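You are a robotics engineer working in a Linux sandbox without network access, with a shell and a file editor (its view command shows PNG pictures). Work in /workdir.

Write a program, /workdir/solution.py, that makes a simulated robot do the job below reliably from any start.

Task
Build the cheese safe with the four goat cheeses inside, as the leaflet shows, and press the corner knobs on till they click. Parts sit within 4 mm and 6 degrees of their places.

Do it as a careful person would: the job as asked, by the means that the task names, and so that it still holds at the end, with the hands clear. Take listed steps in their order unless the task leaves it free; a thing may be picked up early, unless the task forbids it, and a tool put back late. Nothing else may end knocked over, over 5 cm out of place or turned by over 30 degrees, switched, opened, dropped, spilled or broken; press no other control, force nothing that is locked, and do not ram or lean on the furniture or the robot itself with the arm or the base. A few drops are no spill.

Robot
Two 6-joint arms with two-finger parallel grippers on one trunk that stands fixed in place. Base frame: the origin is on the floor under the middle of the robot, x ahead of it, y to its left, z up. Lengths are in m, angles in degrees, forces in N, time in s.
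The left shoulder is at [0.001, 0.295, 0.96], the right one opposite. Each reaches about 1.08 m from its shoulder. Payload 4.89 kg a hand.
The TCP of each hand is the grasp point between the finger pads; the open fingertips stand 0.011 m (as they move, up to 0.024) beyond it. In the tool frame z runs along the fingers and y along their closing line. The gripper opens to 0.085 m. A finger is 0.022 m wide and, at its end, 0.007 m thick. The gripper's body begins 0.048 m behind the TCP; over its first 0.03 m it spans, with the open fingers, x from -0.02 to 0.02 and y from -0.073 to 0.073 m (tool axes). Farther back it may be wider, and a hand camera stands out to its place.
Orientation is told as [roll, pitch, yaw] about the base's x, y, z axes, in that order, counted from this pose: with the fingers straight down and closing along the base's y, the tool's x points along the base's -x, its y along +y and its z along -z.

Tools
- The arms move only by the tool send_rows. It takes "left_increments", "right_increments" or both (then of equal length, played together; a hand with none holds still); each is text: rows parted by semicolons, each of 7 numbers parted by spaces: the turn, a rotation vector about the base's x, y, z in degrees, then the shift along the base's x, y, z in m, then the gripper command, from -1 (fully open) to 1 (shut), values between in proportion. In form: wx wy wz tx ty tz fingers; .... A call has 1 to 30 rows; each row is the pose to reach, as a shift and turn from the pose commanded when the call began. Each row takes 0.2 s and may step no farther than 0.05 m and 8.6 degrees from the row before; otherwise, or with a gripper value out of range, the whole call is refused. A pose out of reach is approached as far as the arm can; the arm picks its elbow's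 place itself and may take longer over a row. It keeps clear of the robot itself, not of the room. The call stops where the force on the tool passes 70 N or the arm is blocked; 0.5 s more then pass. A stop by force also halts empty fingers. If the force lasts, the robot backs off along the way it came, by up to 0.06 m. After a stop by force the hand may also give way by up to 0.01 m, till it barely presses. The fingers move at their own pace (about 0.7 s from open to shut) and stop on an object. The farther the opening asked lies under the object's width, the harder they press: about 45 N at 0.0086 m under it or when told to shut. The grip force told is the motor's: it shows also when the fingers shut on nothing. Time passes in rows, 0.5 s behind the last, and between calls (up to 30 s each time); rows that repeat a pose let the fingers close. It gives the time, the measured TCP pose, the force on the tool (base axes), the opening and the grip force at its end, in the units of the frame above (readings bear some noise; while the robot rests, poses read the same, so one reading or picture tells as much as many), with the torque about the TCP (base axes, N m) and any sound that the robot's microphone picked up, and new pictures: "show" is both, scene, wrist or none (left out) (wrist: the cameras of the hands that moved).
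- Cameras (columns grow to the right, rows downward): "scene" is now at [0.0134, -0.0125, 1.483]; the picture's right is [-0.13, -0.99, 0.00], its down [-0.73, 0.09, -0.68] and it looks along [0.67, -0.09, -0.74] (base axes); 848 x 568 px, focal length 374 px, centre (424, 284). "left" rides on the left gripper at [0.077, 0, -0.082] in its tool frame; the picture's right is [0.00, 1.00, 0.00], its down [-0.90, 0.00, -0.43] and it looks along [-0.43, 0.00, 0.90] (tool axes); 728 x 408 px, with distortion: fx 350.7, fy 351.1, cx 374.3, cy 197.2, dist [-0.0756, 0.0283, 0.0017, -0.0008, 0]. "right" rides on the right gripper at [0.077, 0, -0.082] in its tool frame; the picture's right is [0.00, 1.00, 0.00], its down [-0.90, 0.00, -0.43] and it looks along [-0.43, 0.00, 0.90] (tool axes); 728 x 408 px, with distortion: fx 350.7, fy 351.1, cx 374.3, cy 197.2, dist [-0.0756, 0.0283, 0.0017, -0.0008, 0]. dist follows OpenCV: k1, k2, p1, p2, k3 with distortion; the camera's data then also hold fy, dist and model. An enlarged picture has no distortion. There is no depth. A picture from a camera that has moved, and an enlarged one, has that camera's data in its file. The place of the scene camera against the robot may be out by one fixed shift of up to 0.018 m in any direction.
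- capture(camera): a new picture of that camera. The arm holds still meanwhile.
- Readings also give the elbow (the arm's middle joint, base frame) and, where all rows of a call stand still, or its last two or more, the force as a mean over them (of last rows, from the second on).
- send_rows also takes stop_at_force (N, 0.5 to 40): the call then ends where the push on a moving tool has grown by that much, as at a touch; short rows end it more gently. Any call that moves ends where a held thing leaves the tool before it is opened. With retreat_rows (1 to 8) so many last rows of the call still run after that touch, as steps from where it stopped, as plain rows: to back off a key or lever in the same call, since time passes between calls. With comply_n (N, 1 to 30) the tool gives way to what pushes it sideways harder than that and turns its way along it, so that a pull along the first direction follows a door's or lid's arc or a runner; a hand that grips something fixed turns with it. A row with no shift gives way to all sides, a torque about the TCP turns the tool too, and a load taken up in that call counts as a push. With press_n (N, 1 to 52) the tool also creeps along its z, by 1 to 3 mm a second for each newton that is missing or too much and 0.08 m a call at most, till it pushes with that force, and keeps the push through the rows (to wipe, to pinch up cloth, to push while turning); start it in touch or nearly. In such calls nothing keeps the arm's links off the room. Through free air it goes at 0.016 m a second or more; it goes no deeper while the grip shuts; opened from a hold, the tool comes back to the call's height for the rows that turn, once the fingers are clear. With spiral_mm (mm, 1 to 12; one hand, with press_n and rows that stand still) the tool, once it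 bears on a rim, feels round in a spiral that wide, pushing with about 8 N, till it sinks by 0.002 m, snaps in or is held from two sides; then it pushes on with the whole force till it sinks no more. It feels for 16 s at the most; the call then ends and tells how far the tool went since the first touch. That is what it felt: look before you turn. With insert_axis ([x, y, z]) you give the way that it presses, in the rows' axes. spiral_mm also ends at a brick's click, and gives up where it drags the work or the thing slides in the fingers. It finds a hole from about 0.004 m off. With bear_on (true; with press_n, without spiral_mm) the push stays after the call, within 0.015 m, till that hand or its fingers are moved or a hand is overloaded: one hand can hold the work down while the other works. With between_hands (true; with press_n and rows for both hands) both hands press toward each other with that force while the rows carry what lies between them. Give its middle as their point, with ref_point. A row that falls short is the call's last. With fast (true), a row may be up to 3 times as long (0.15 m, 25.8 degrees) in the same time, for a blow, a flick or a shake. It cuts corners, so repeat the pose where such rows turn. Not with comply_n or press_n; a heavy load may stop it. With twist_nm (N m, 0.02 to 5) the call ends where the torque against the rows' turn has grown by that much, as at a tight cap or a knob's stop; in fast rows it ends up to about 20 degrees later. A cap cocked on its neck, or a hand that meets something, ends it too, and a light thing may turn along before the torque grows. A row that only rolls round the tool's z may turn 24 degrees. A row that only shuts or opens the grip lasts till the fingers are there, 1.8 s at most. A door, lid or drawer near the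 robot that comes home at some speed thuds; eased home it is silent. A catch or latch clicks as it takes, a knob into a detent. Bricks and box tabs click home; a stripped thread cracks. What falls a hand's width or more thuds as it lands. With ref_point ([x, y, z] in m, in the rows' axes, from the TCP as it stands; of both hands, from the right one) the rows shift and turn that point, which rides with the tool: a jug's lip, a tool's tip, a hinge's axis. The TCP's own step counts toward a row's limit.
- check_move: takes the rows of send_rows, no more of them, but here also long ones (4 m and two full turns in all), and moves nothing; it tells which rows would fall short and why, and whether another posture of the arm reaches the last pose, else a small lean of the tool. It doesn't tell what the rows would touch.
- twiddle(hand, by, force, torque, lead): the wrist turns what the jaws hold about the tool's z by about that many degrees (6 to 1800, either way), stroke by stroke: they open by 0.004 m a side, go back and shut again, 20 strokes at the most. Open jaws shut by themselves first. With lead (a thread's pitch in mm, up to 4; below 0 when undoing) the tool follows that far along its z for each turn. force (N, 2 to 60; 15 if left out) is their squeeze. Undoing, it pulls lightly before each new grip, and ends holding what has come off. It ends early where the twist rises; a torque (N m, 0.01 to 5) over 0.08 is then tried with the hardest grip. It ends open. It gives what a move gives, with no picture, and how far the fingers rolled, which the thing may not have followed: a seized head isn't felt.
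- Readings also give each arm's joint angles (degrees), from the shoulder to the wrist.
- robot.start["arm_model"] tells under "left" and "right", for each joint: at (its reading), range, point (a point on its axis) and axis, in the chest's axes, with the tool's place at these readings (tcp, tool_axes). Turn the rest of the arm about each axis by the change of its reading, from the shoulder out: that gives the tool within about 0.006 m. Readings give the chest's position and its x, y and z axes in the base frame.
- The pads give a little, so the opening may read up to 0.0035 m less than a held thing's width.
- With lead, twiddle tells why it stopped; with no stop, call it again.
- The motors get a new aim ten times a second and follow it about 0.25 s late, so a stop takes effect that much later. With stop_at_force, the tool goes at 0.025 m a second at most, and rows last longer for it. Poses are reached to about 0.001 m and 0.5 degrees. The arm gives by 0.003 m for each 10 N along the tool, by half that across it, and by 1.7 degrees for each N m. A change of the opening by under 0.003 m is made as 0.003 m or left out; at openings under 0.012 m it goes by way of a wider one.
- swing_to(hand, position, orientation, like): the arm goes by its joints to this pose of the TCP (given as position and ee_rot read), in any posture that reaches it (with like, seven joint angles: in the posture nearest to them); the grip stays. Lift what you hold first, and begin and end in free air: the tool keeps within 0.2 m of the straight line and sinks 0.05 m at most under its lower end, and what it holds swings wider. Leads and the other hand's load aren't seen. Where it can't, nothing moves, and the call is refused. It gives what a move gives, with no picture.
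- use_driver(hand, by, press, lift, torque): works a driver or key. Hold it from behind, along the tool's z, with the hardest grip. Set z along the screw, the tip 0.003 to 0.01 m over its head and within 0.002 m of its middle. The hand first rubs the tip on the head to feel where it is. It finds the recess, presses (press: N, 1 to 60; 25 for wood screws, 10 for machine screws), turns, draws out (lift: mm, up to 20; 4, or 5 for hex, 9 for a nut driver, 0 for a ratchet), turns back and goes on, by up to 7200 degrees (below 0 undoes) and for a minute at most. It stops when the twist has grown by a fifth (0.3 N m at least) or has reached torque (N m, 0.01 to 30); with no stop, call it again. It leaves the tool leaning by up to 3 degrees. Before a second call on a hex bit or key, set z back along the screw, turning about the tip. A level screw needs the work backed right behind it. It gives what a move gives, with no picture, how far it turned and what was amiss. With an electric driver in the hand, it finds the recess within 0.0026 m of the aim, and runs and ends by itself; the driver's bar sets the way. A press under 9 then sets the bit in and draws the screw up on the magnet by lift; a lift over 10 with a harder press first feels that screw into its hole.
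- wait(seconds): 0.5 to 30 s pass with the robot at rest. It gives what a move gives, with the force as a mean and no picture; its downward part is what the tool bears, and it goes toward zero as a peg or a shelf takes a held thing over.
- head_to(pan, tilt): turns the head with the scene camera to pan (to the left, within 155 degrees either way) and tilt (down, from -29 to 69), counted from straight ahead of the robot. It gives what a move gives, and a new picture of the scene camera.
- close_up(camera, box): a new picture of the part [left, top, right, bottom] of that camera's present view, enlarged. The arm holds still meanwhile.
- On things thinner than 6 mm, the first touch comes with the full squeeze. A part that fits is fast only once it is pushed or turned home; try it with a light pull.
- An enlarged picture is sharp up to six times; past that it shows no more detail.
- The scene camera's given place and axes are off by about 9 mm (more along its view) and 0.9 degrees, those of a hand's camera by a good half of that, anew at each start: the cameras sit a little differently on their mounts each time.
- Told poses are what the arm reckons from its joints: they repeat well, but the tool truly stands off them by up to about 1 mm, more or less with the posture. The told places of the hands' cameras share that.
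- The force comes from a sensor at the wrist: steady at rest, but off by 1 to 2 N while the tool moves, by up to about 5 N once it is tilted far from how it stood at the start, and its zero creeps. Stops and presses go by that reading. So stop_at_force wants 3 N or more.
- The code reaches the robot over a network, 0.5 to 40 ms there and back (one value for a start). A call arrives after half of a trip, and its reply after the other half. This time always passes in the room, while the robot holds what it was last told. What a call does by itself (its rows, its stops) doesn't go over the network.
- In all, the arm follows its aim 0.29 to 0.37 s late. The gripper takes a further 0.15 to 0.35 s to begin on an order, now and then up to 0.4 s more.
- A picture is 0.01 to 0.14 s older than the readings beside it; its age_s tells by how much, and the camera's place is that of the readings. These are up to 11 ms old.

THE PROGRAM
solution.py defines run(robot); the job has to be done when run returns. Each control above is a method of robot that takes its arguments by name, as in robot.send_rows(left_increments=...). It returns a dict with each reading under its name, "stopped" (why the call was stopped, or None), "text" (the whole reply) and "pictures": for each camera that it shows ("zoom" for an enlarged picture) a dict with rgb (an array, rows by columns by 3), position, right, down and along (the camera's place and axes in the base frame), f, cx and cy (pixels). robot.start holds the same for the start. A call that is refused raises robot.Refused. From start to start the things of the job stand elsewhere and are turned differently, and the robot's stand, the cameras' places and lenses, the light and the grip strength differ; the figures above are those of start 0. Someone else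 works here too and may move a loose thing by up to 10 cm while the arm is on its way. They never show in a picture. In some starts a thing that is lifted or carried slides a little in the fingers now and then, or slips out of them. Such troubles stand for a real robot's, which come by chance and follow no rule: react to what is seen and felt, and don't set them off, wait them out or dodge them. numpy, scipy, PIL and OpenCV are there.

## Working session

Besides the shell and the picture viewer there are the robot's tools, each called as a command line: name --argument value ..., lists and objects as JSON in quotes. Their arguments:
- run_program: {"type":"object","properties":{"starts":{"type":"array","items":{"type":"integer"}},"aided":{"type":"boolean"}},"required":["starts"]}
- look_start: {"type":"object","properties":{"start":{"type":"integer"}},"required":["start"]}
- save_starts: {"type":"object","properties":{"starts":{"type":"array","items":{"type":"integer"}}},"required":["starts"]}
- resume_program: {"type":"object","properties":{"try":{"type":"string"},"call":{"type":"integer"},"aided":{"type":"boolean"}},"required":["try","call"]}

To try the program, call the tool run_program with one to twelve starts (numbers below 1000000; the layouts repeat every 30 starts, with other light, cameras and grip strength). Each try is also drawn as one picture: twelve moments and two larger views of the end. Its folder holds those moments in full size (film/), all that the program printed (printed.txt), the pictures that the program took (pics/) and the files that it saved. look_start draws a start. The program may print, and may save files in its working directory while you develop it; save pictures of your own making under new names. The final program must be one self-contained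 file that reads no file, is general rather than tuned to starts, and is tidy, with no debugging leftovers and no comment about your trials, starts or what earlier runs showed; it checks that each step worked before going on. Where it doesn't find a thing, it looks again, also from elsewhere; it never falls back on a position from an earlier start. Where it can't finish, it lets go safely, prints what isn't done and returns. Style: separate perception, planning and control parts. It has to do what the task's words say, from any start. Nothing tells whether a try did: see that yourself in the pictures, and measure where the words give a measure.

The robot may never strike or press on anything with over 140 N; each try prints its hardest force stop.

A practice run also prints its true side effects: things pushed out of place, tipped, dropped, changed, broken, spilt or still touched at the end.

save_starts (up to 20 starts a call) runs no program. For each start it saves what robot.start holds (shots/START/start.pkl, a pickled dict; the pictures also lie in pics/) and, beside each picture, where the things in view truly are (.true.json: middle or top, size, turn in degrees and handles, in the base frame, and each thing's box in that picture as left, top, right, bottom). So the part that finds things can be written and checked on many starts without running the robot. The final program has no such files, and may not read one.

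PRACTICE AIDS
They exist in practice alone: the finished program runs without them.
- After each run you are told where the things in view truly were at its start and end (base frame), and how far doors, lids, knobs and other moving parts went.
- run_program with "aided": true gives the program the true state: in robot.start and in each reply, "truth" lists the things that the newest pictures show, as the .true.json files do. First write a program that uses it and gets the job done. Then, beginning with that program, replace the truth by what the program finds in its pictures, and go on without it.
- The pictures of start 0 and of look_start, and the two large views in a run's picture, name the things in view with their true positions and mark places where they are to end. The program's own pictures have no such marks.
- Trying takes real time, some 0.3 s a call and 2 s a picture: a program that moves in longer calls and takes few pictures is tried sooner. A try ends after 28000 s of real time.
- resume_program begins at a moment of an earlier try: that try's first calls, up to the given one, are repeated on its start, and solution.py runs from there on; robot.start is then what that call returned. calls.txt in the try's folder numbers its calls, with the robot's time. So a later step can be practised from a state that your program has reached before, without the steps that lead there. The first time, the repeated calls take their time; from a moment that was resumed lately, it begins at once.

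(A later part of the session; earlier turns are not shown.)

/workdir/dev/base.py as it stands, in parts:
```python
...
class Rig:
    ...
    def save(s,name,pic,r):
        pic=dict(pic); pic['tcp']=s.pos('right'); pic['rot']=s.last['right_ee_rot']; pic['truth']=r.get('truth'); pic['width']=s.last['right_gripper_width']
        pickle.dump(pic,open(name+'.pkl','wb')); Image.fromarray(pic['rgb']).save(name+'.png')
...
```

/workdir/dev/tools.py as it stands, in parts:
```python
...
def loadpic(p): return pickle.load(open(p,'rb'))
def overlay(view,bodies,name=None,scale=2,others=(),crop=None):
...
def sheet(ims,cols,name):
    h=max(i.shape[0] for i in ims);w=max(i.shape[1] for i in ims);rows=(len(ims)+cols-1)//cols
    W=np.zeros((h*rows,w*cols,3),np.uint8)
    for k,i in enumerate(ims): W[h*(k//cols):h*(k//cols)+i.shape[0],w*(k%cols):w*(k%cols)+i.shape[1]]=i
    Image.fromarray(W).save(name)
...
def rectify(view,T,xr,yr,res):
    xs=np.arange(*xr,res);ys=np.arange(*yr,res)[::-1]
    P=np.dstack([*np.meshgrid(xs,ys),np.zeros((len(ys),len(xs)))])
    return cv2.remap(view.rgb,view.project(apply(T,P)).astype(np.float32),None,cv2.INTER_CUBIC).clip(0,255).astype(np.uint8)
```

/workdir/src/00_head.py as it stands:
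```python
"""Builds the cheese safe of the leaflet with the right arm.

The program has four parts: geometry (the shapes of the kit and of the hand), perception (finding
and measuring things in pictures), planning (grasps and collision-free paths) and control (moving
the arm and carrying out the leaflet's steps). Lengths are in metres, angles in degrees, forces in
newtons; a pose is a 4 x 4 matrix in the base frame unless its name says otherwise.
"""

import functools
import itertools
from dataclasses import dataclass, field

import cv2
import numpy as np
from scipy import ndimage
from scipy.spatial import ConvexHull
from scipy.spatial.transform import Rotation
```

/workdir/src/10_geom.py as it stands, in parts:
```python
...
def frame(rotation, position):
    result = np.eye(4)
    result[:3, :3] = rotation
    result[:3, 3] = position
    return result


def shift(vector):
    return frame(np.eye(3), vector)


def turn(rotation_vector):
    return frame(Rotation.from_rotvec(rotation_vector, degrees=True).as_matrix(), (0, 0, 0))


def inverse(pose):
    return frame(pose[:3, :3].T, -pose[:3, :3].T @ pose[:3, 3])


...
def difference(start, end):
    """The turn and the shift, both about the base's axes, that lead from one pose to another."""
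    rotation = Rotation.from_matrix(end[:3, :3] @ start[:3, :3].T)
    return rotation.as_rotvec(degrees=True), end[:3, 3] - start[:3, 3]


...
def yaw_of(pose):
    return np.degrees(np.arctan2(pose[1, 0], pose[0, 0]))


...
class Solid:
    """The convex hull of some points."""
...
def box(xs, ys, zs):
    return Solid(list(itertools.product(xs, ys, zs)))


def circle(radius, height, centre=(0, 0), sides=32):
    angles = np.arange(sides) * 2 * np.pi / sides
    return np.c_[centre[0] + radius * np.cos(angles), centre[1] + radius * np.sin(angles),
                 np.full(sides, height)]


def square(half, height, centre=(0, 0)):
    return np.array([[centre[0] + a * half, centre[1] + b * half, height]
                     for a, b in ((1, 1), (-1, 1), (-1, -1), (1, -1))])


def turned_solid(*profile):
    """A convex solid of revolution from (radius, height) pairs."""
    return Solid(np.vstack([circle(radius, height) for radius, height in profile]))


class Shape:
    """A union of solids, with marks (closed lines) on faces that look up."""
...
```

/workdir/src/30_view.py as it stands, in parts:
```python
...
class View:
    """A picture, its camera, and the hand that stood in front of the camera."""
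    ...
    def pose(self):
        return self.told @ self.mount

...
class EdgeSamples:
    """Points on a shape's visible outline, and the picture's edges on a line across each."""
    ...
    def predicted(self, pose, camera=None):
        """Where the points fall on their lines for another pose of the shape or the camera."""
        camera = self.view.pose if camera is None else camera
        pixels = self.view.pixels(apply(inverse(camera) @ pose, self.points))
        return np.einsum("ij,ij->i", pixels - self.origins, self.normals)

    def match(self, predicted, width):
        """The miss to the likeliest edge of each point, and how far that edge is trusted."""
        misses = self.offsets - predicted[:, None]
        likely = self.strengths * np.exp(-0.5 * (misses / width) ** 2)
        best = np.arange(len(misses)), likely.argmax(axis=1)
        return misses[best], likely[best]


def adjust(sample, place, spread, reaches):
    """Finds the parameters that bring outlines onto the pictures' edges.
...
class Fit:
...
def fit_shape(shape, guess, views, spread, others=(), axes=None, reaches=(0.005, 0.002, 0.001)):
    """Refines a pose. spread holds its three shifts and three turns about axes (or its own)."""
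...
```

View /workdir/view/m1.png

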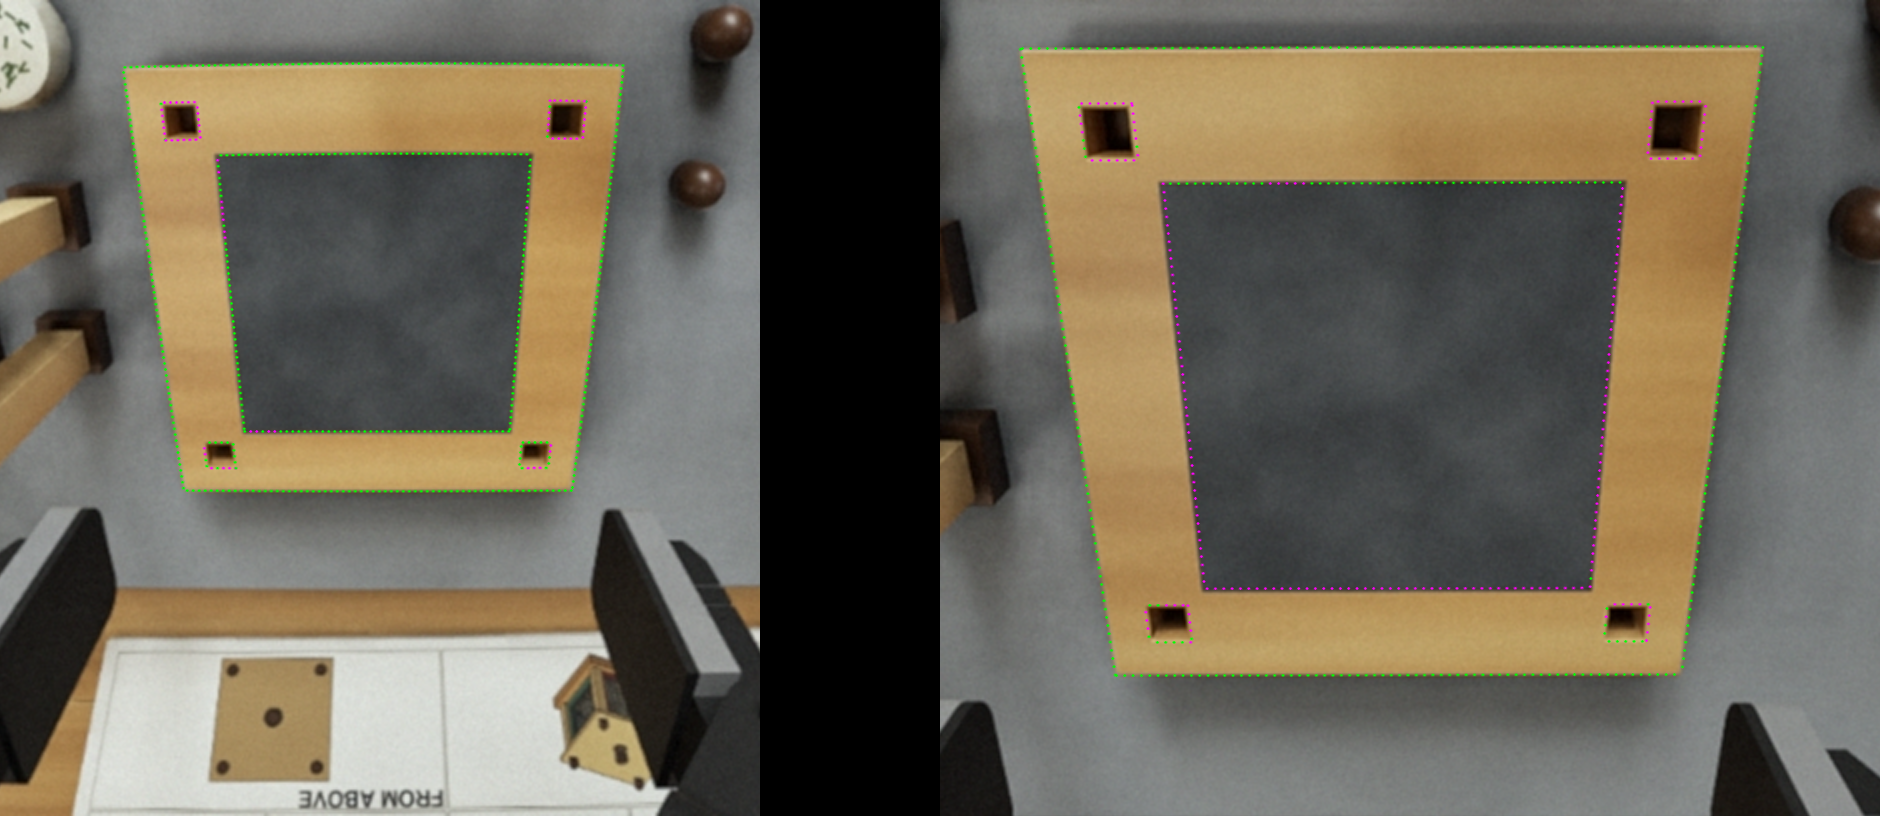

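```bash
cd /workdir; cat >> src/30_view.py <<'E'
def fit_mount(shape, guess, views):
    """The camera's true place against its told one, from views of one shape that stands still."""

    def posed(values):
        return guess @ shift(values[:3]) @ turn(values[3] * Z)

    def mounted(values):
        return shift(values[4:7]) @ turn(values[7:])

    def sample(values, reach):
        for view in views:
            view.mount = mounted(values)
        return [EdgeSamples(view, shape, posed(values), (), reach) for view in views]

    values, quality, support = adjust(
        sample, lambda values, group: group.predicted(posed(values), group.view.told @ mounted(values)),
        [0.01, 0.01, 0.01, 2.0, 0.006, 0.006, 0.006, 0.7, 0.7, 0.7], (0.02, 0.012, 0.005, 0.002, 0.001))
    for view in views:
        view.mount = mounted(values)
    return mounted(values), Fit(posed(values), quality, support)


E
cat >> dev/tools.py <<'E'
def escore(sh,T,views,others=(),wmm=0.25):
    tot=[]
    for v in views:
        e=EdgeSamples(v,sh,T,others,0.001,count=600)
        if len(e.points)<5: continue
        m,t=e.match(np.zeros(len(e.points)),max(0.6,wmm*1e-3/e.pixel)); tot.append(t.mean())
    return np.mean(tot)
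def tune(fn,par,items,spread,steps=(0.0006,0.0003,0.00015),keys=None,others=()):
    """items: list of (pose, views)"""
    par=dict(par); items=[list(i) for i in items]
    for st in steps:
        for rep in range(2):
            sh=fn(**par)
            for it in items: it[0]=fit_shape(sh,it[0],it[1],spread,others,reaches=(0.002,0.001)).pose
            for k in keys or par:
                c=[par[k]+d*st for d in(-2,-1,0,1,2)]
                sc=[]
                for x in c:
                    try: s=fn(**{**par,k:x}); sc.append(np.mean([escore(s,T,V,others,max(0.2,st*700)) for T,V in items]))
                    except Exception as ex: sc.append(0)
                par[k]=c[int(np.argmax(sc))]
    return {k:round(float(v),5) for k,v in par.items()},[i[0] for i in items]
E
cat > dev/t1.py <<'E'
exec(''.join(open(f).read() for f in ['src/00_head.py','src/10_geom.py','src/30_view.py','dev/tools.py']))
def floor(sl=0.0625,hp=0.075,hh=0.0065,top=0.03,half=0.095):
    return Shape([box((-half,half),(-half,half),(0,0.03))],[square(sl,top)]+[square(hh,0.03,(a*hp,b*hp)) for a in(1,-1) for b in (1,-1)])
T0=shift([0.829,-0.267,0.742])@turn([0,0,-45])
V=[View(loadpic(f'runs/005_start0/cal{k}.pkl')) for k in range(8)]
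VZ=[View(loadpic(f'runs/005_start0/calz{k}.pkl')) for k in range(8)]
par=dict(sl=0.0625,hp=0.075,hh=0.0065,top=0.03,half=0.095)
for it in range(2):
  sh=floor(**par)
  for vs in (V,VZ,V[:5:2]+V[1:2],V+VZ):
    M,f=fit_mount(sh,T0,vs); print('mount',M[:3,3]*1000,difference(np.eye(4),M)[0],'floor',f.pose[:3,3],yaw_of(f.pose),f.quality)
  par,_=tune(floor,par,[(f.pose,VZ)],[1e-4]*3+[0,0,.1],steps=(0.0002,0.0001)); print(par)
for v in V+VZ:
    g=fit_shape(sh,f.pose,[v],[.01,.01,.01,0,0,3]); w,d=difference(f.pose,g.pose);print(d*1000,w,round(g.quality,2))
pickle.dump((M,f.pose),open('dev/mount0.pkl','wb'))
E
python3 dev/t1.py
```

```text
mount [ 6.3575  2.3156 -4.3335] [-0.3329 -0.1186 -0.2139] floor [ 0.8273 -0.2666  0.7428] -44.921277013060006 0.98375
mount [ 6.0747  2.6879 -4.6204] [-0.2723 -0.0594 -0.2689] floor [ 0.8272 -0.2665  0.7432] -44.850761501718985 0.9071875
mount [ 6.1383  2.2438 -4.0753] [-0.3273 -0.0887 -0.161 ] floor [ 0.8273 -0.2665  0.7425] -44.954593900489506 0.983125
mount [ 6.2203  2.5364 -4.5244] [-0.2977 -0.0875 -0.2546] floor [ 0.8273 -0.2665  0.743 ] -44.872884188561954 0.9415625
{'sl': 0.0628, 'hp': 0.075, 'hh': 0.0061, 'top': 0.0305, 'half': 0.0949}
mount [ 6.3075  1.9894 -4.3257] [-0.3916 -0.0954 -0.2978] floor [ 0.8273 -0.2666  0.7426] -44.82855906882008 0.9921875
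mount [ 5.9613  2.3445 -4.5534] [-0.3318 -0.0242 -0.3505] floor [ 0.8272 -0.2665  0.7429] -44.754088393722306 0.9825
mount [ 6.0217  1.8298 -4.0178] [-0.4    -0.0543 -0.2368] floor [ 0.8272 -0.2665  0.7422] -44.868624869670946 0.99375
mount [ 6.1203  2.2148 -4.4827] [-0.3539 -0.0555 -0.3343] floor [ 0.8272 -0.2665  0.7428] -44.78001467206823 0.98265625
{'sl': 0.0628, 'hp': 0.075, 'hh': 0.0061, 'top': 0.0307, 'half': 0.0949}
[ 0.0889 -0.3438  0.0072] [ 0.      0.     -0.0076] 0.99
[0.0025 0.0549 0.0733] [0.     0.     0.0009] 1.0
[-0.2384  0.1049 -0.3384] [ 0.      0.     -0.0146] 1.0
[-0.1505 -0.0431 -0.1668] [ 0.      0.     -0.0161] 0.99
[ 0.1526  0.1653 -0.154 ] [ 0.      0.     -0.0371] 1.0
[ 0.0952 -0.0548  0.1178] [ 0.      0.     -0.0206] 1.0
[-0.0753 -0.0428  0.0113] [ 0.      0.     -0.0348] 0.99
[ 0.065  -0.0462 -0.1452] [ 0.      0.     -0.0201] 0.91
[ 0.1638 -0.1424  0.0821] [0.     0.     0.0081] 1.0
[0.012  0.0755 0.3072] [0.     0.     0.0197] 0.99
[-0.2999  0.0695 -0.212 ] [ 0.      0.     -0.0261] 0.99
[ 0.0278 -0.0554 -0.186 ] [0.     0.     0.0097] 1.0
[0.169  0.127  0.0134] [ 0.    0.   -0.05] 1.0
[-0.0345 -0.0628  0.2359] [ 0.    0.   -0.02] 1.0
[-0.0422 -0.0873 -0.1342] [ 0.      0.     -0.0311] 1.0
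[ 0.4832  0.4034 -0.2582] [0.     0.     0.0184] 0.93
```

```bash
cd /workdir; cat > dev/t2.py <<'E'
exec(''.join(open(f).read() for f in ['src/00_head.py','src/10_geom.py','src/30_view.py','dev/tools.py']))
M,F=pickle.load(open('dev/mount0.pkl','rb'))
L=lambda r,n: View(loadpic(f'runs/{r}_start0/{n}.pkl'),M)
def post(h=0.01,g=0.004,d=0.0055,z0=0.016,z1=0.136,zt=0.157,r=0.004,rt=0.002,ch=0.003):
    zs=(z0,z1)
    return Shape([box((-h,d),(-h,d),zs),box((d,h),(-h,-g),zs),box((-h,-g),(d,h),zs),box((g,h),(g,h),zs),
      turned_solid((r,z1),(r,zt-ch),(rt,zt)),box((-.006,.006),(-.006,.006),(0,z0))])
par=dict(h=0.01,g=0.004,d=0.0055,z0=0.016,z1=0.136,zt=0.157,r=0.004,rt=0.002,ch=0.003)
P=[F@shift([u,v,0]) for u,v in [(0.145,-0.035),(0.2,-0.035),(0.145,0.025),(0.2,0.025)]]
com=[L('004','posts'),L('004','postall'),L('003','c_posts'),L('003','c_floor')]
items=[]
for i in range(4):
    vs=[L('004','posttop%d'%i)]+com
    f=fit_shape(post(**par),P[i],vs,[.003,.003,.0003,.2,.2,2]);print((inverse(F)@f.pose)[:3,3],difference(F,f.pose)[0],f.quality)
    items.append((f.pose,vs[:1]+[com[2],com[3]]))
par,Ts=tune(post,par,items,[.002,.002,.0001,.2,.2,1],steps=(0.0005,0.00025,0.0001),keys=['z1','zt','h','g','d','r','rt','ch']);print(par)
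sheet([overlay(items[i][1][0],[(post(**par),Ts[i])],scale=1) for i in range(4)]+[overlay(v,[(post(**par),T) for T in Ts],scale=1) for v in com[1:3]],2,'view/m1.png')
E
time python3 dev/t2.py
```

```text
[ 0.145  -0.0349  0.0002] [ 0.1304  0.0673 -0.2386] 0.848
[ 0.201  -0.0347 -0.0002] [-0.0526 -0.095  -0.5572] 0.8667972575905974
[ 0.145   0.0256 -0.0003] [ 0.1402  0.0656 -0.1741] 0.8358974358974359
[ 0.201   0.0263 -0.0006] [ 0.1025 -0.2294 -0.7291] 0.9147286821705426
{'h': 0.0099, 'g': 0.0041, 'd': 0.0051, 'z0': 0.016, 'z1': 0.1359, 'zt': 0.157, 'r': 0.004, 'rt': 0.00225, 'ch': 0.003}
real	0m11.712s
user	0m11.840s
sys	0m0.072s
```

View /workdir/view/m1.png

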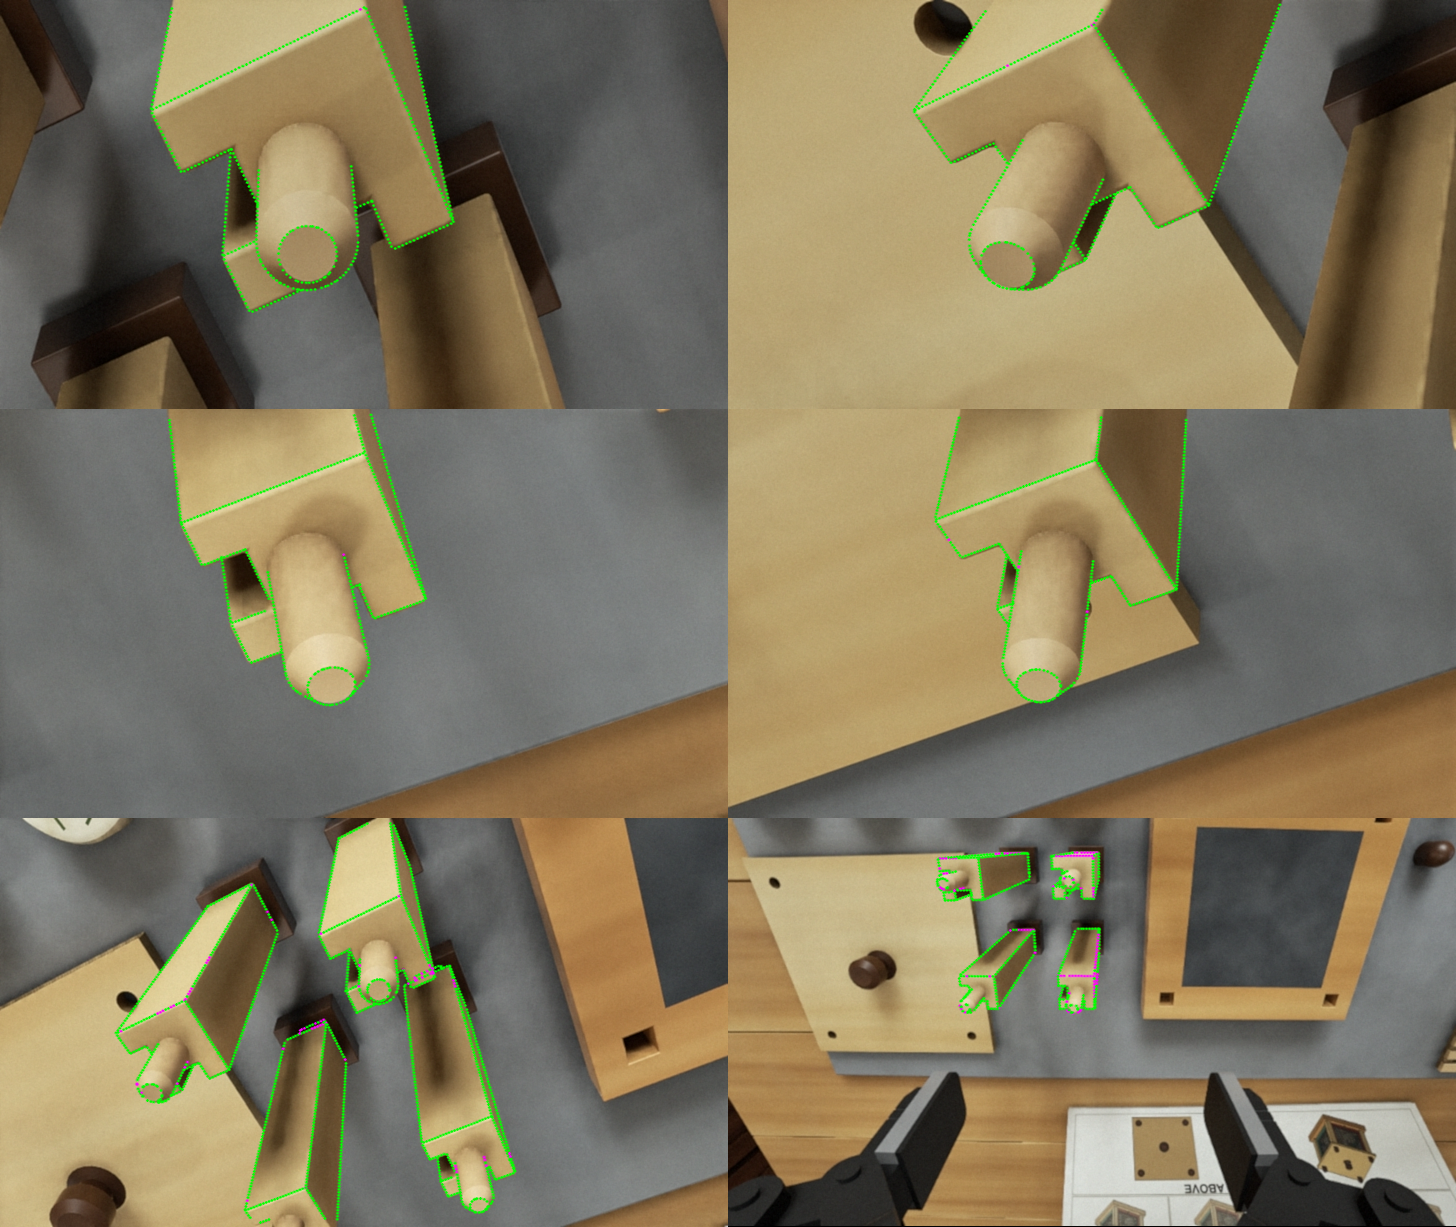

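```bash
cd /workdir; cat > dev/t3.py <<'E'
exec(''.join(open(f).read() for f in ['src/00_head.py','src/10_geom.py','src/30_view.py','dev/tools.py']))
M,F=pickle.load(open('dev/mount0.pkl','rb'))
L=lambda r,n: View(loadpic(f'runs/{r}_start0/{n}.pkl'),M)
def grid(im,xr,yr,res,step=0.01):
    im=im.copy()
    for x in np.arange(np.ceil(xr[0]/step)*step,xr[1],step):
        c=int(round((x-xr[0])/res)); im[::4,c%im.shape[1]]=(0,255,255); cv2.putText(im,'%d'%round(x*1000),(c+1,10),0,0.33,(255,255,0))
    for y in np.arange(np.ceil(yr[0]/step)*step,yr[1],step):
        r=im.shape[0]-1-int(round((y-yr[0])/res)); im[r,::4]=(0,255,255); cv2.putText(im,'%d'%round(y*1000),(1,r-1),0,0.33,(255,255,0))
    return im
def R(v,T,xr,yr,res): return grid(rectify(v,T,xr,yr,res),xr,yr,res)
ims=[R(L('004','rack'),F@shift([-0.3,0.105,0.011]),(-.07,.07),(-.07,.07),0.00025),
 R(L('003','c_posts'),F@shift([0.34,0.05,0.008]),(-.105,.105),(-.105,.105),0.000375),
 R(L('004','front'),F@shift([-0.2465,-0.062,0])@turn([0,0,90])@turn([90,0,0]),(-.04,.08),(-.01,.13),0.00025),
 R(L('003','c_knobs'),F@shift([-0.3585,-0.062,0])@turn([0,0,90])@turn([90,0,0]),(-.06,.08),(-.01,.13),0.00025),
 R(L('004','postall'),F@shift([0.2,0.0,0.016]),(-.08,.04),(-.06,.06),0.00022),
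 R(L('004','pan'),F@shift([-0.305,-0.062,0.012]),(-.07,.07),(-.07,.07),0.00025)]
sheet(ims,3,'view/m1.png')
E
time python3 dev/t3.py
```

```text
real	0m1.171s
user	0m1.296s
sys	0m0.092s
```

View /workdir/view/m1.png

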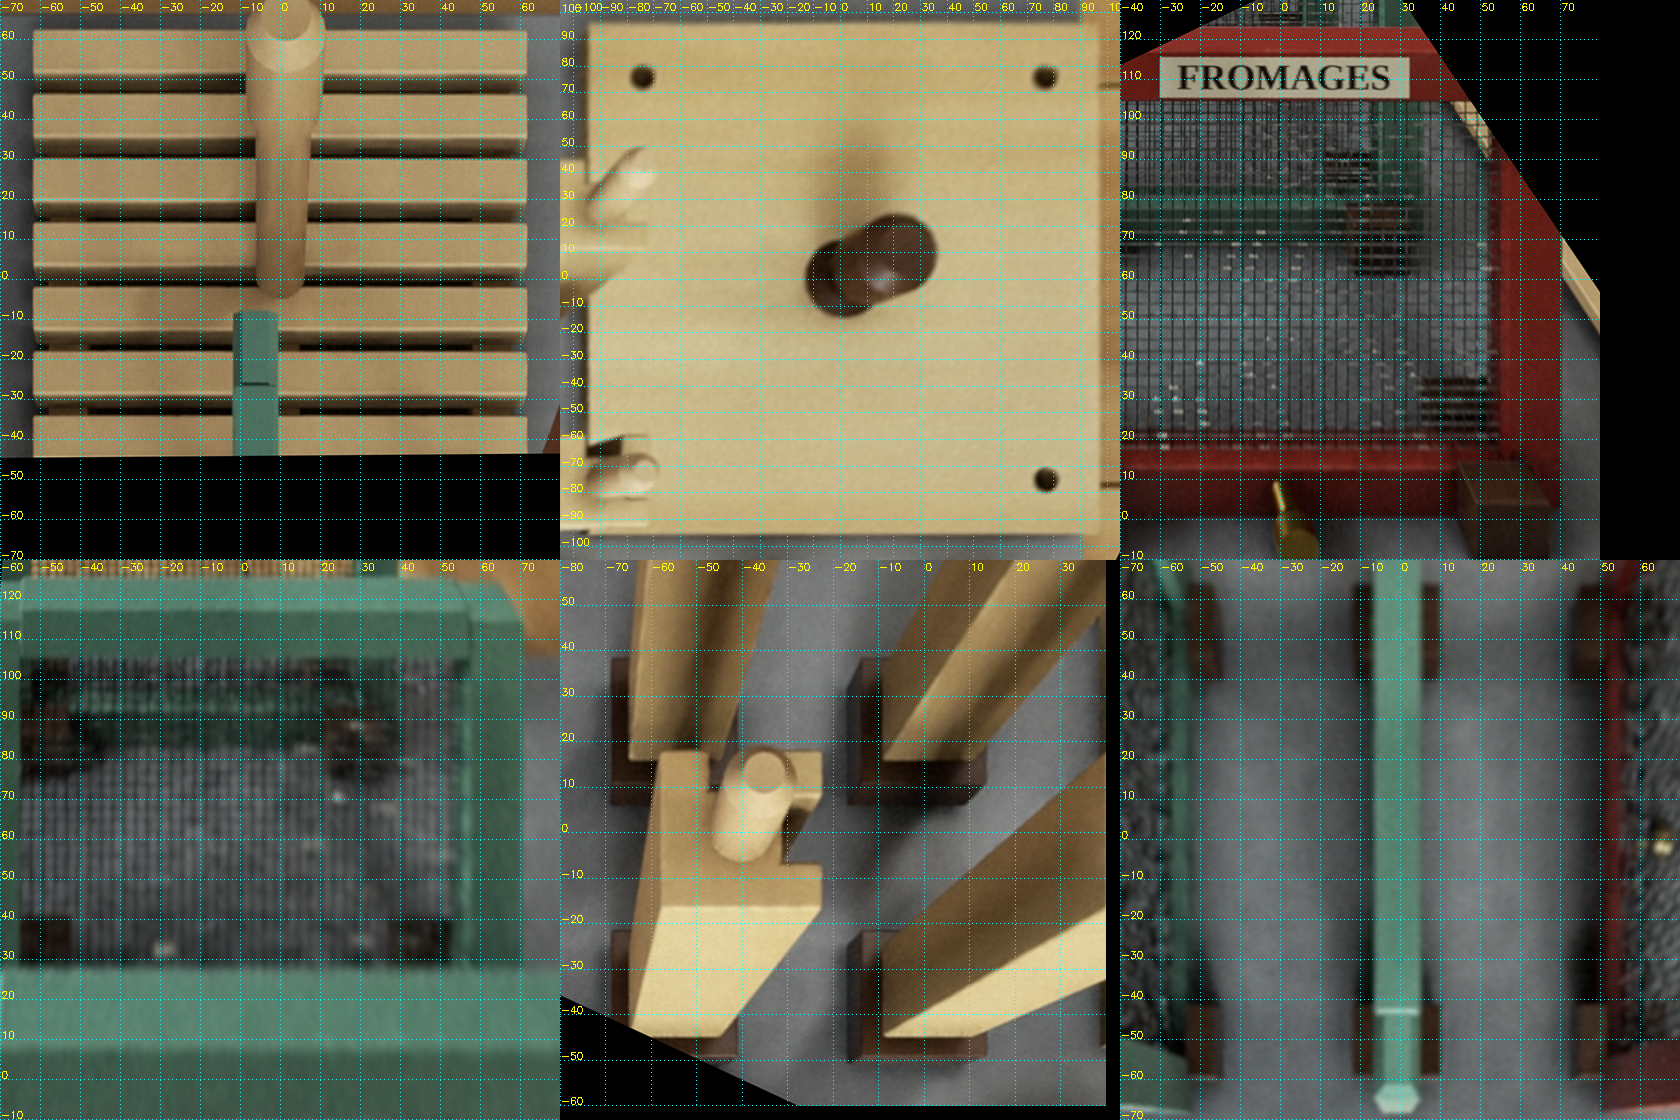

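```bash
cd /workdir; cat > dev/t4.py <<'E'
exec(''.join(open(f).read() for f in ['src/00_head.py','src/10_geom.py','src/30_view.py','dev/tools.py']))
M,F=pickle.load(open('dev/mount0.pkl','rb'))
L=lambda r,n: View(loadpic(f'runs/{r}_start0/{n}.pkl'),M)
ims=[]
def rack(h=0.062,w=0.011,z0=0.007,z1=0.011,r=0.006,R=0.0072,za=0.05,zb=0.057,zc=0.066,rt=0.0045):
    ys=np.linspace(-h+w/2,h-w/2,8)
    return Shape([box((-h,h),(y-w/2,y+w/2),(z0,z1)) for y in ys]+[turned_solid((r,z1),(r,za)),turned_solid((r,za),(R,zb),(R,zc),(rt,0.069))])
def panel(h=0.0695,t=0.0035,s=0.0555,rail=0.012,H=0.117,c=0.0015,cz=0.003):
    st=lambda k: Solid([[k*x,y*(t-i*c),z] for z,i in((0,1),(cz,0),(H-cz,0),(H,1)) for x in (s,h-i*c) for y in(-1,1)])
    return Shape([box((-s,s),(-t,t),(0,rail)),box((-s,s),(-t,t),(H-rail,H)),st(1),st(-1)])
def roof(t=0.008,rh=0.0045,rb=0.014,zb=0.01,rn=0.008,z1=0.02,R=0.011,z2=0.024,z3=0.037,rt=0.008):
    return Shape([box((-.095,.095),(-.095,.095),(0,t)),turned_solid((rb,t),(rb,zb)),turned_solid((rn,zb),(rn,z1)),turned_solid((rn,z1),(R,z2),(R,z3),(rt,0.04))],[circle(rh,t,(a*.075,b*.075),16) for a in(1,-1) for b in(1,-1)])
def knob(r=0.01,z=0.014,H=0.023,r0=0.01):
    return Shape([turned_solid((r0,0),*[(r*np.cos(a),z+(H-z)*np.sin(a)) for a in np.radians([0,18,36,54,72,85])])])
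def cheese(r=0.025,r0=0.023,r1=0.023,z0=0.005,z1=0.017,H=0.022):
    return Shape([turned_solid((r0,0),(r,z0),(r,z1),(r1,H))])
import inspect
def dflt(fn): return {k:p.default for k,p in inspect.signature(fn).parameters.items()}
def go(fn,items,spread,keys=None,show=2):
    its=[]
    for T,vs in items:
        f=fit_shape(fn(),T,vs,spread); its.append((f.pose,vs))
    par,Ts=tune(fn,dflt(fn),its,spread,steps=(0.0006,0.0003,0.00015),keys=keys); print(fn.__name__,par)
    for T,(_,vs) in zip(Ts,its): print('   ',(inverse(F)@T)[:3,3],difference(F,T)[0],fit_shape(fn(**par),T,vs,spread).quality)
    for v in its[0][1][:show]: ims.append(overlay(v,[(fn(**par),T) for T in Ts],scale=1))
S=[.003,.003,.0002,0,0,2]
go(rack,[(F@shift([-0.3,0.105,0]),[L('004','rack'),L('004','pan_c1'),L('003','c_floor'),L('003','c_panels')])],S)
go(panel,[(F@shift([-0.306,-0.062,0])@turn([0,0,90]),[L('004','pan_c0'),L('004','pan_c1'),L('004','pan'),L('003','c_knobs')]),(F@shift([-0.25,-0.062,0])@turn([0,0,90]),[L('004','front'),L('004','rack'),L('004','pan'),L('003','c_knobs')])],[.003,.003,.0002,.3,0,2])
go(roof,[(F@shift([0.34,0.05,0]),[L('004','postall'),L('004','posts'),L('003','c_posts'),L('004','posttop1')])],S)
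go(knob,[(F@shift([u,v,0]),[L('004','knobs'),L('004','front'),L('003','c_knobs'),L('003','c_floor')]) for u in(-.14,-.195) for v in(-.108,-.048)],[.003,.003,.0002,0,0,0])
sheet(ims,2,'view/m1.png')
E
time python3 dev/t4.py
```

```text
rack {'h': 0.06185, 'w': 0.011, 'z0': 0.007, 'z1': 0.011, 'r': 0.006, 'R': 0.00795, 'za': 0.0503, 'zb': 0.05715, 'zc': 0.0666, 'rt': 0.00255}
    [-0.3001  0.1062 -0.0006] [ 0.     0.    -0.061] 0.8335526315789473
panel {'h': 0.0692, 't': 0.0035, 's': 0.05625, 'rail': 0.01215, 'H': 0.117, 'c': 0.0015, 'cz': 0.00255}
    [-0.3062 -0.0607  0.0005] [ 0.1857  0.0007 90.0279] 0.9424460431654677
    [-0.2504 -0.0606 -0.0001] [ 0.3038  0.0011 90.0845] 0.8559514783927218
roof {'t': 0.0086, 'rh': 0.0048, 'rb': 0.01475, 'zb': 0.0088, 'rn': 0.0092, 'z1': 0.01715, 'R': 0.0068, 'z2': 0.0216, 'z3': 0.0328, 'rt': 0.0092}
    [0.34   0.0496 0.0014] [0.     0.     0.0476] 0.728161668839635
knob {'r': 0.00985, 'z': 0.01175, 'H': 0.02315, 'r0': 0.00985}
    [-0.1399 -0.1074 -0.0002] [ 0.  0. -0.] 0.92
    [-0.14   -0.0473 -0.0001] [ 0.  0. -0.] 0.9701492537313433
    [-0.1951 -0.1074 -0.0003] [ 0.  0. -0.] 0.9783783783783784
    [-0.1952 -0.0473 -0.0001] [ 0.  0. -0.] 0.9330143540669856
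real	0m30.431s
user	0m43.260s
sys	0m0.951s
```

View /workdir/view/m1.png

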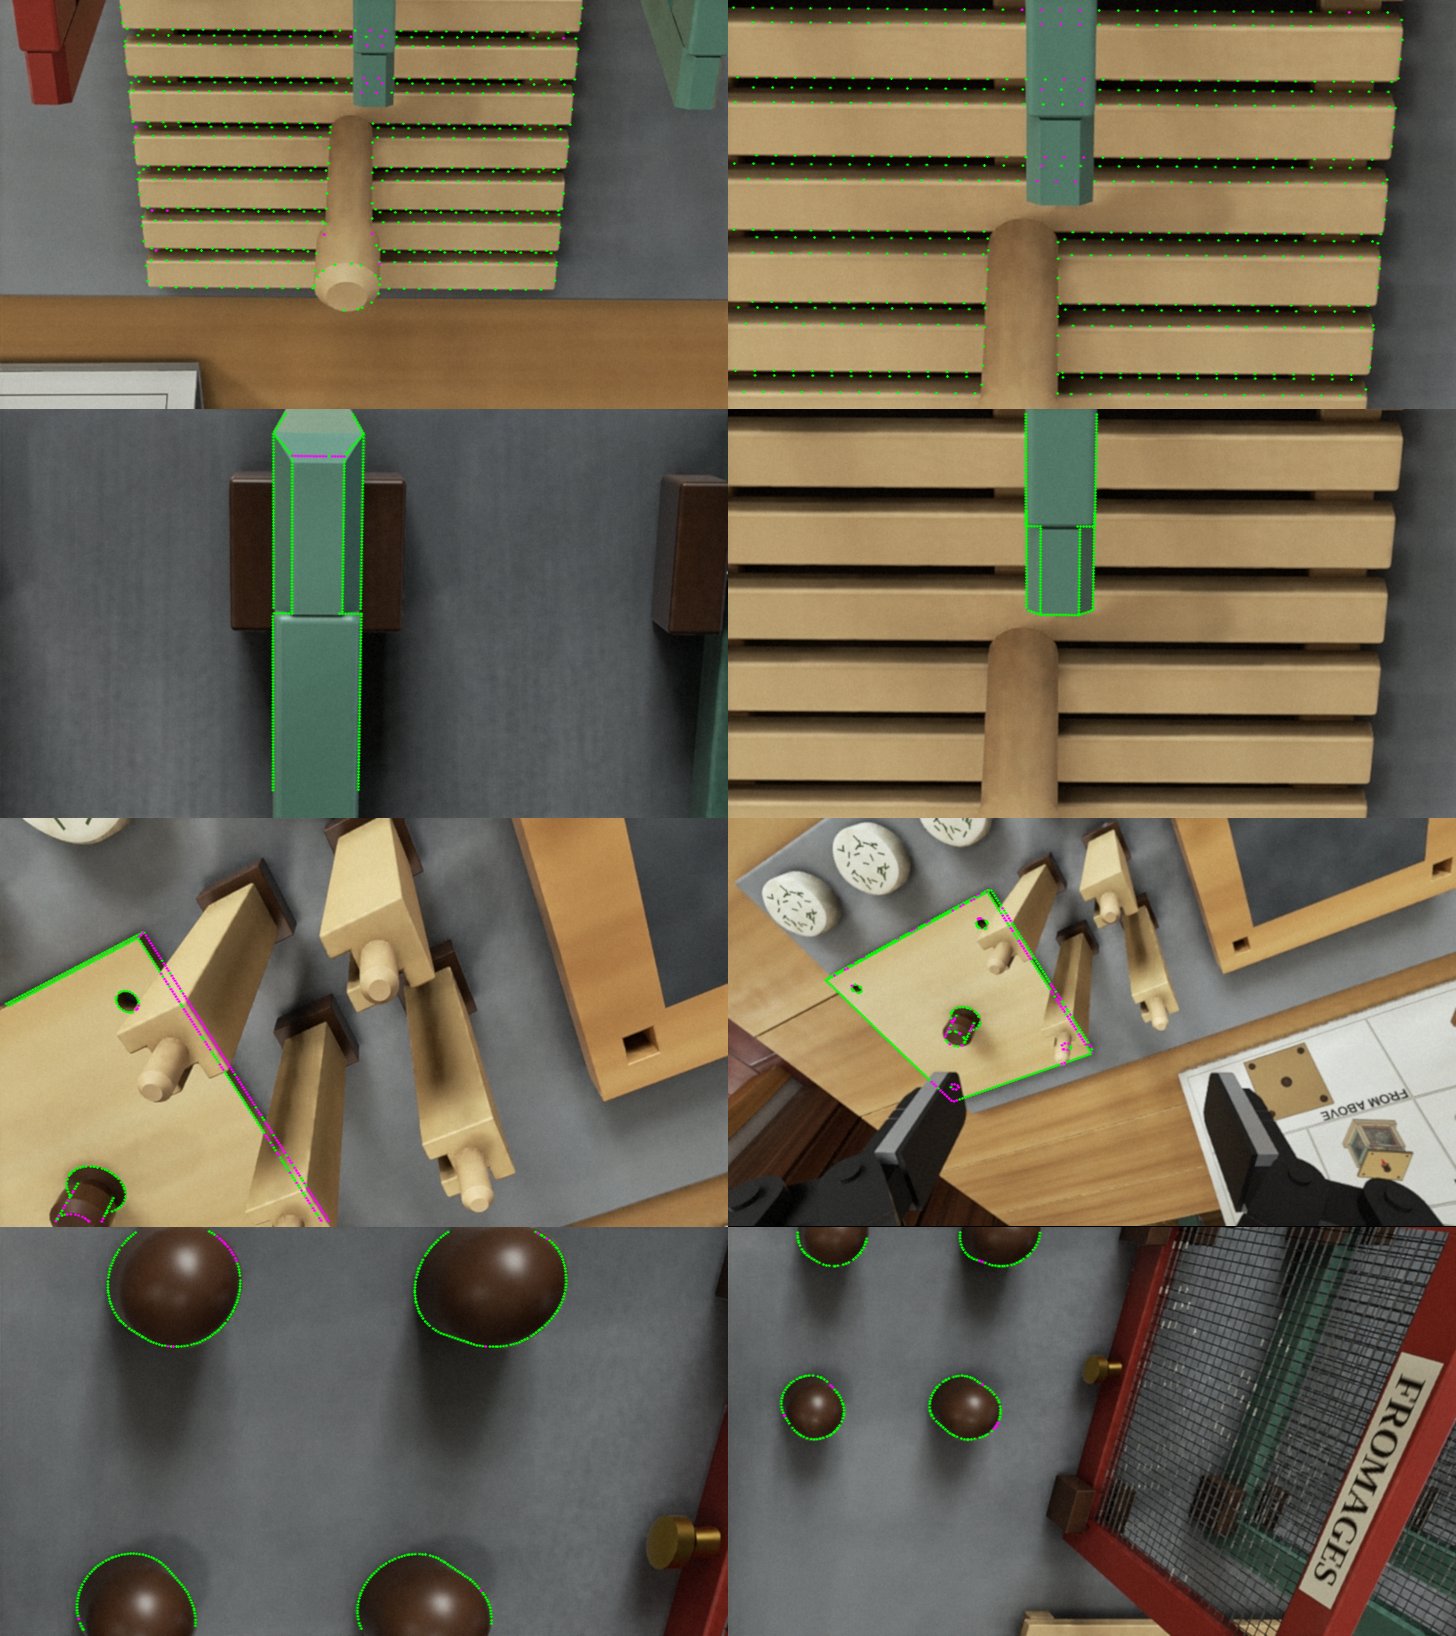

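```bash
cd /workdir; cat > dev/t5.py <<'E'
exec(''.join(open(f).read() for f in ['src/00_head.py','src/10_geom.py','src/30_view.py','dev/tools.py']))
M,F=pickle.load(open('dev/mount0.pkl','rb'))
DOWN=turn([0,180,0])
def tip(w): return 0.011+np.sqrt(0.0575**2-(w/2-0.0055)**2)-0.044
def hand(w,dy=0,dz=0,hw=0.011,th=0.007):
    t=tip(w)+dz;h=w/2+dy;S=[]
    for s in(1,-1):
        S.append(box((-hw,hw),(s*h,s*(h+th)),(t-0.0375,t)))
        S.append(Solid([[a*x,s*(h+y),t+z] for a in(1,-1) for x,y,z in[(.008,.007,-.016),(.008,.011,-.016),(.0135,.001,-.039),(.0135,.013,-.039),(.0135,.031,-.047),(.0135,.031,-.058),(.0135,.001,-.058)]]))
        S.append(Solid([[a*.02,s*y,z] for a in(1,-1) for y,z in[(h+.003,t-.040),(h+.013,t-.042),(h+.013,t-.05),(.021,-.08),(.006,-.08),(.006,-.072)]]))
    return Shape(S)
ims=[]
for n in ['cal0','fing60','fing40','fing20','fing15','fing0']:
    p=loadpic(f'runs/005_start0/{n}.pkl'); v=View(p,M)
    T=frame(Rotation.from_euler('xyz',p['rot'],degrees=True).as_matrix(),p['tcp'])@DOWN
    c=inverse(T)@v.told; print(n,c[:3,3],(inverse(T)@v.pose)[:3,3],c[:3,2])
    sh=hand(p['width'])
    pads=Shape([sh.solids[0],sh.solids[3]])
    f=fit_shape(pads,T,[v],[.002,.002,.002,0,0,0],reaches=(0.002,0.001,0.0005)); print('   pads',(inverse(T)@f.pose)[:3,3]*1000,f.quality)
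    v.rgb=(255*(v.rgb/255)**0.6)
    ims.append(overlay(v,[(sh,T)],scale=2,crop=(0,200,400,408)))
sheet(ims,2,'view/m1.png')
p=loadpic('runs/004_start0/leaf2.pkl')
Image.fromarray(p['rgb'][::-1,::-1]).crop((130,20,580,350)).resize((1350,990),Image.BICUBIC).save('view/m2.png')
E
time python3 dev/t5.py
```

```text
cal0 [ 0.0779  0.0005 -0.0812] [ 0.0778  0.0066 -0.0862] [-0.43    0.0009  0.9028]
   pads [0.5088 0.4491 0.2391] 0.8486486486486486
fing60 [ 0.0775  0.0008 -0.0815] [ 0.0774  0.0069 -0.0865] [-0.4289  0.0009  0.9033]
   pads [0.0217 0.6539 0.3095] 0.8256880733944955
fing40 [ 0.0775  0.0008 -0.0815] [ 0.0774  0.0069 -0.0865] [-0.4289  0.0009  0.9033]
   pads [-0.1159  0.6068  0.4339] 0.8122977346278317
fing20 [ 0.0775  0.0008 -0.0815] [ 0.0774  0.0069 -0.0865] [-0.429   0.001   0.9033]
   pads [-0.8011  0.5122  1.0874] 0.7046979865771812
fing15 [ 0.0775  0.0008 -0.0815] [ 0.0774  0.0069 -0.0865] [-0.4289  0.0009  0.9033]
   pads [-0.3157  0.6079  0.5799] 0.8523489932885906
fing0 [ 0.0775  0.0008 -0.0815] [ 0.0774  0.0069 -0.0865] [-0.429   0.001   0.9033]
   pads [-0.5712 -0.6689  0.6318] 0.5581395348837209
real	0m1.890s
user	0m2.037s
sys	0m0.040s
```

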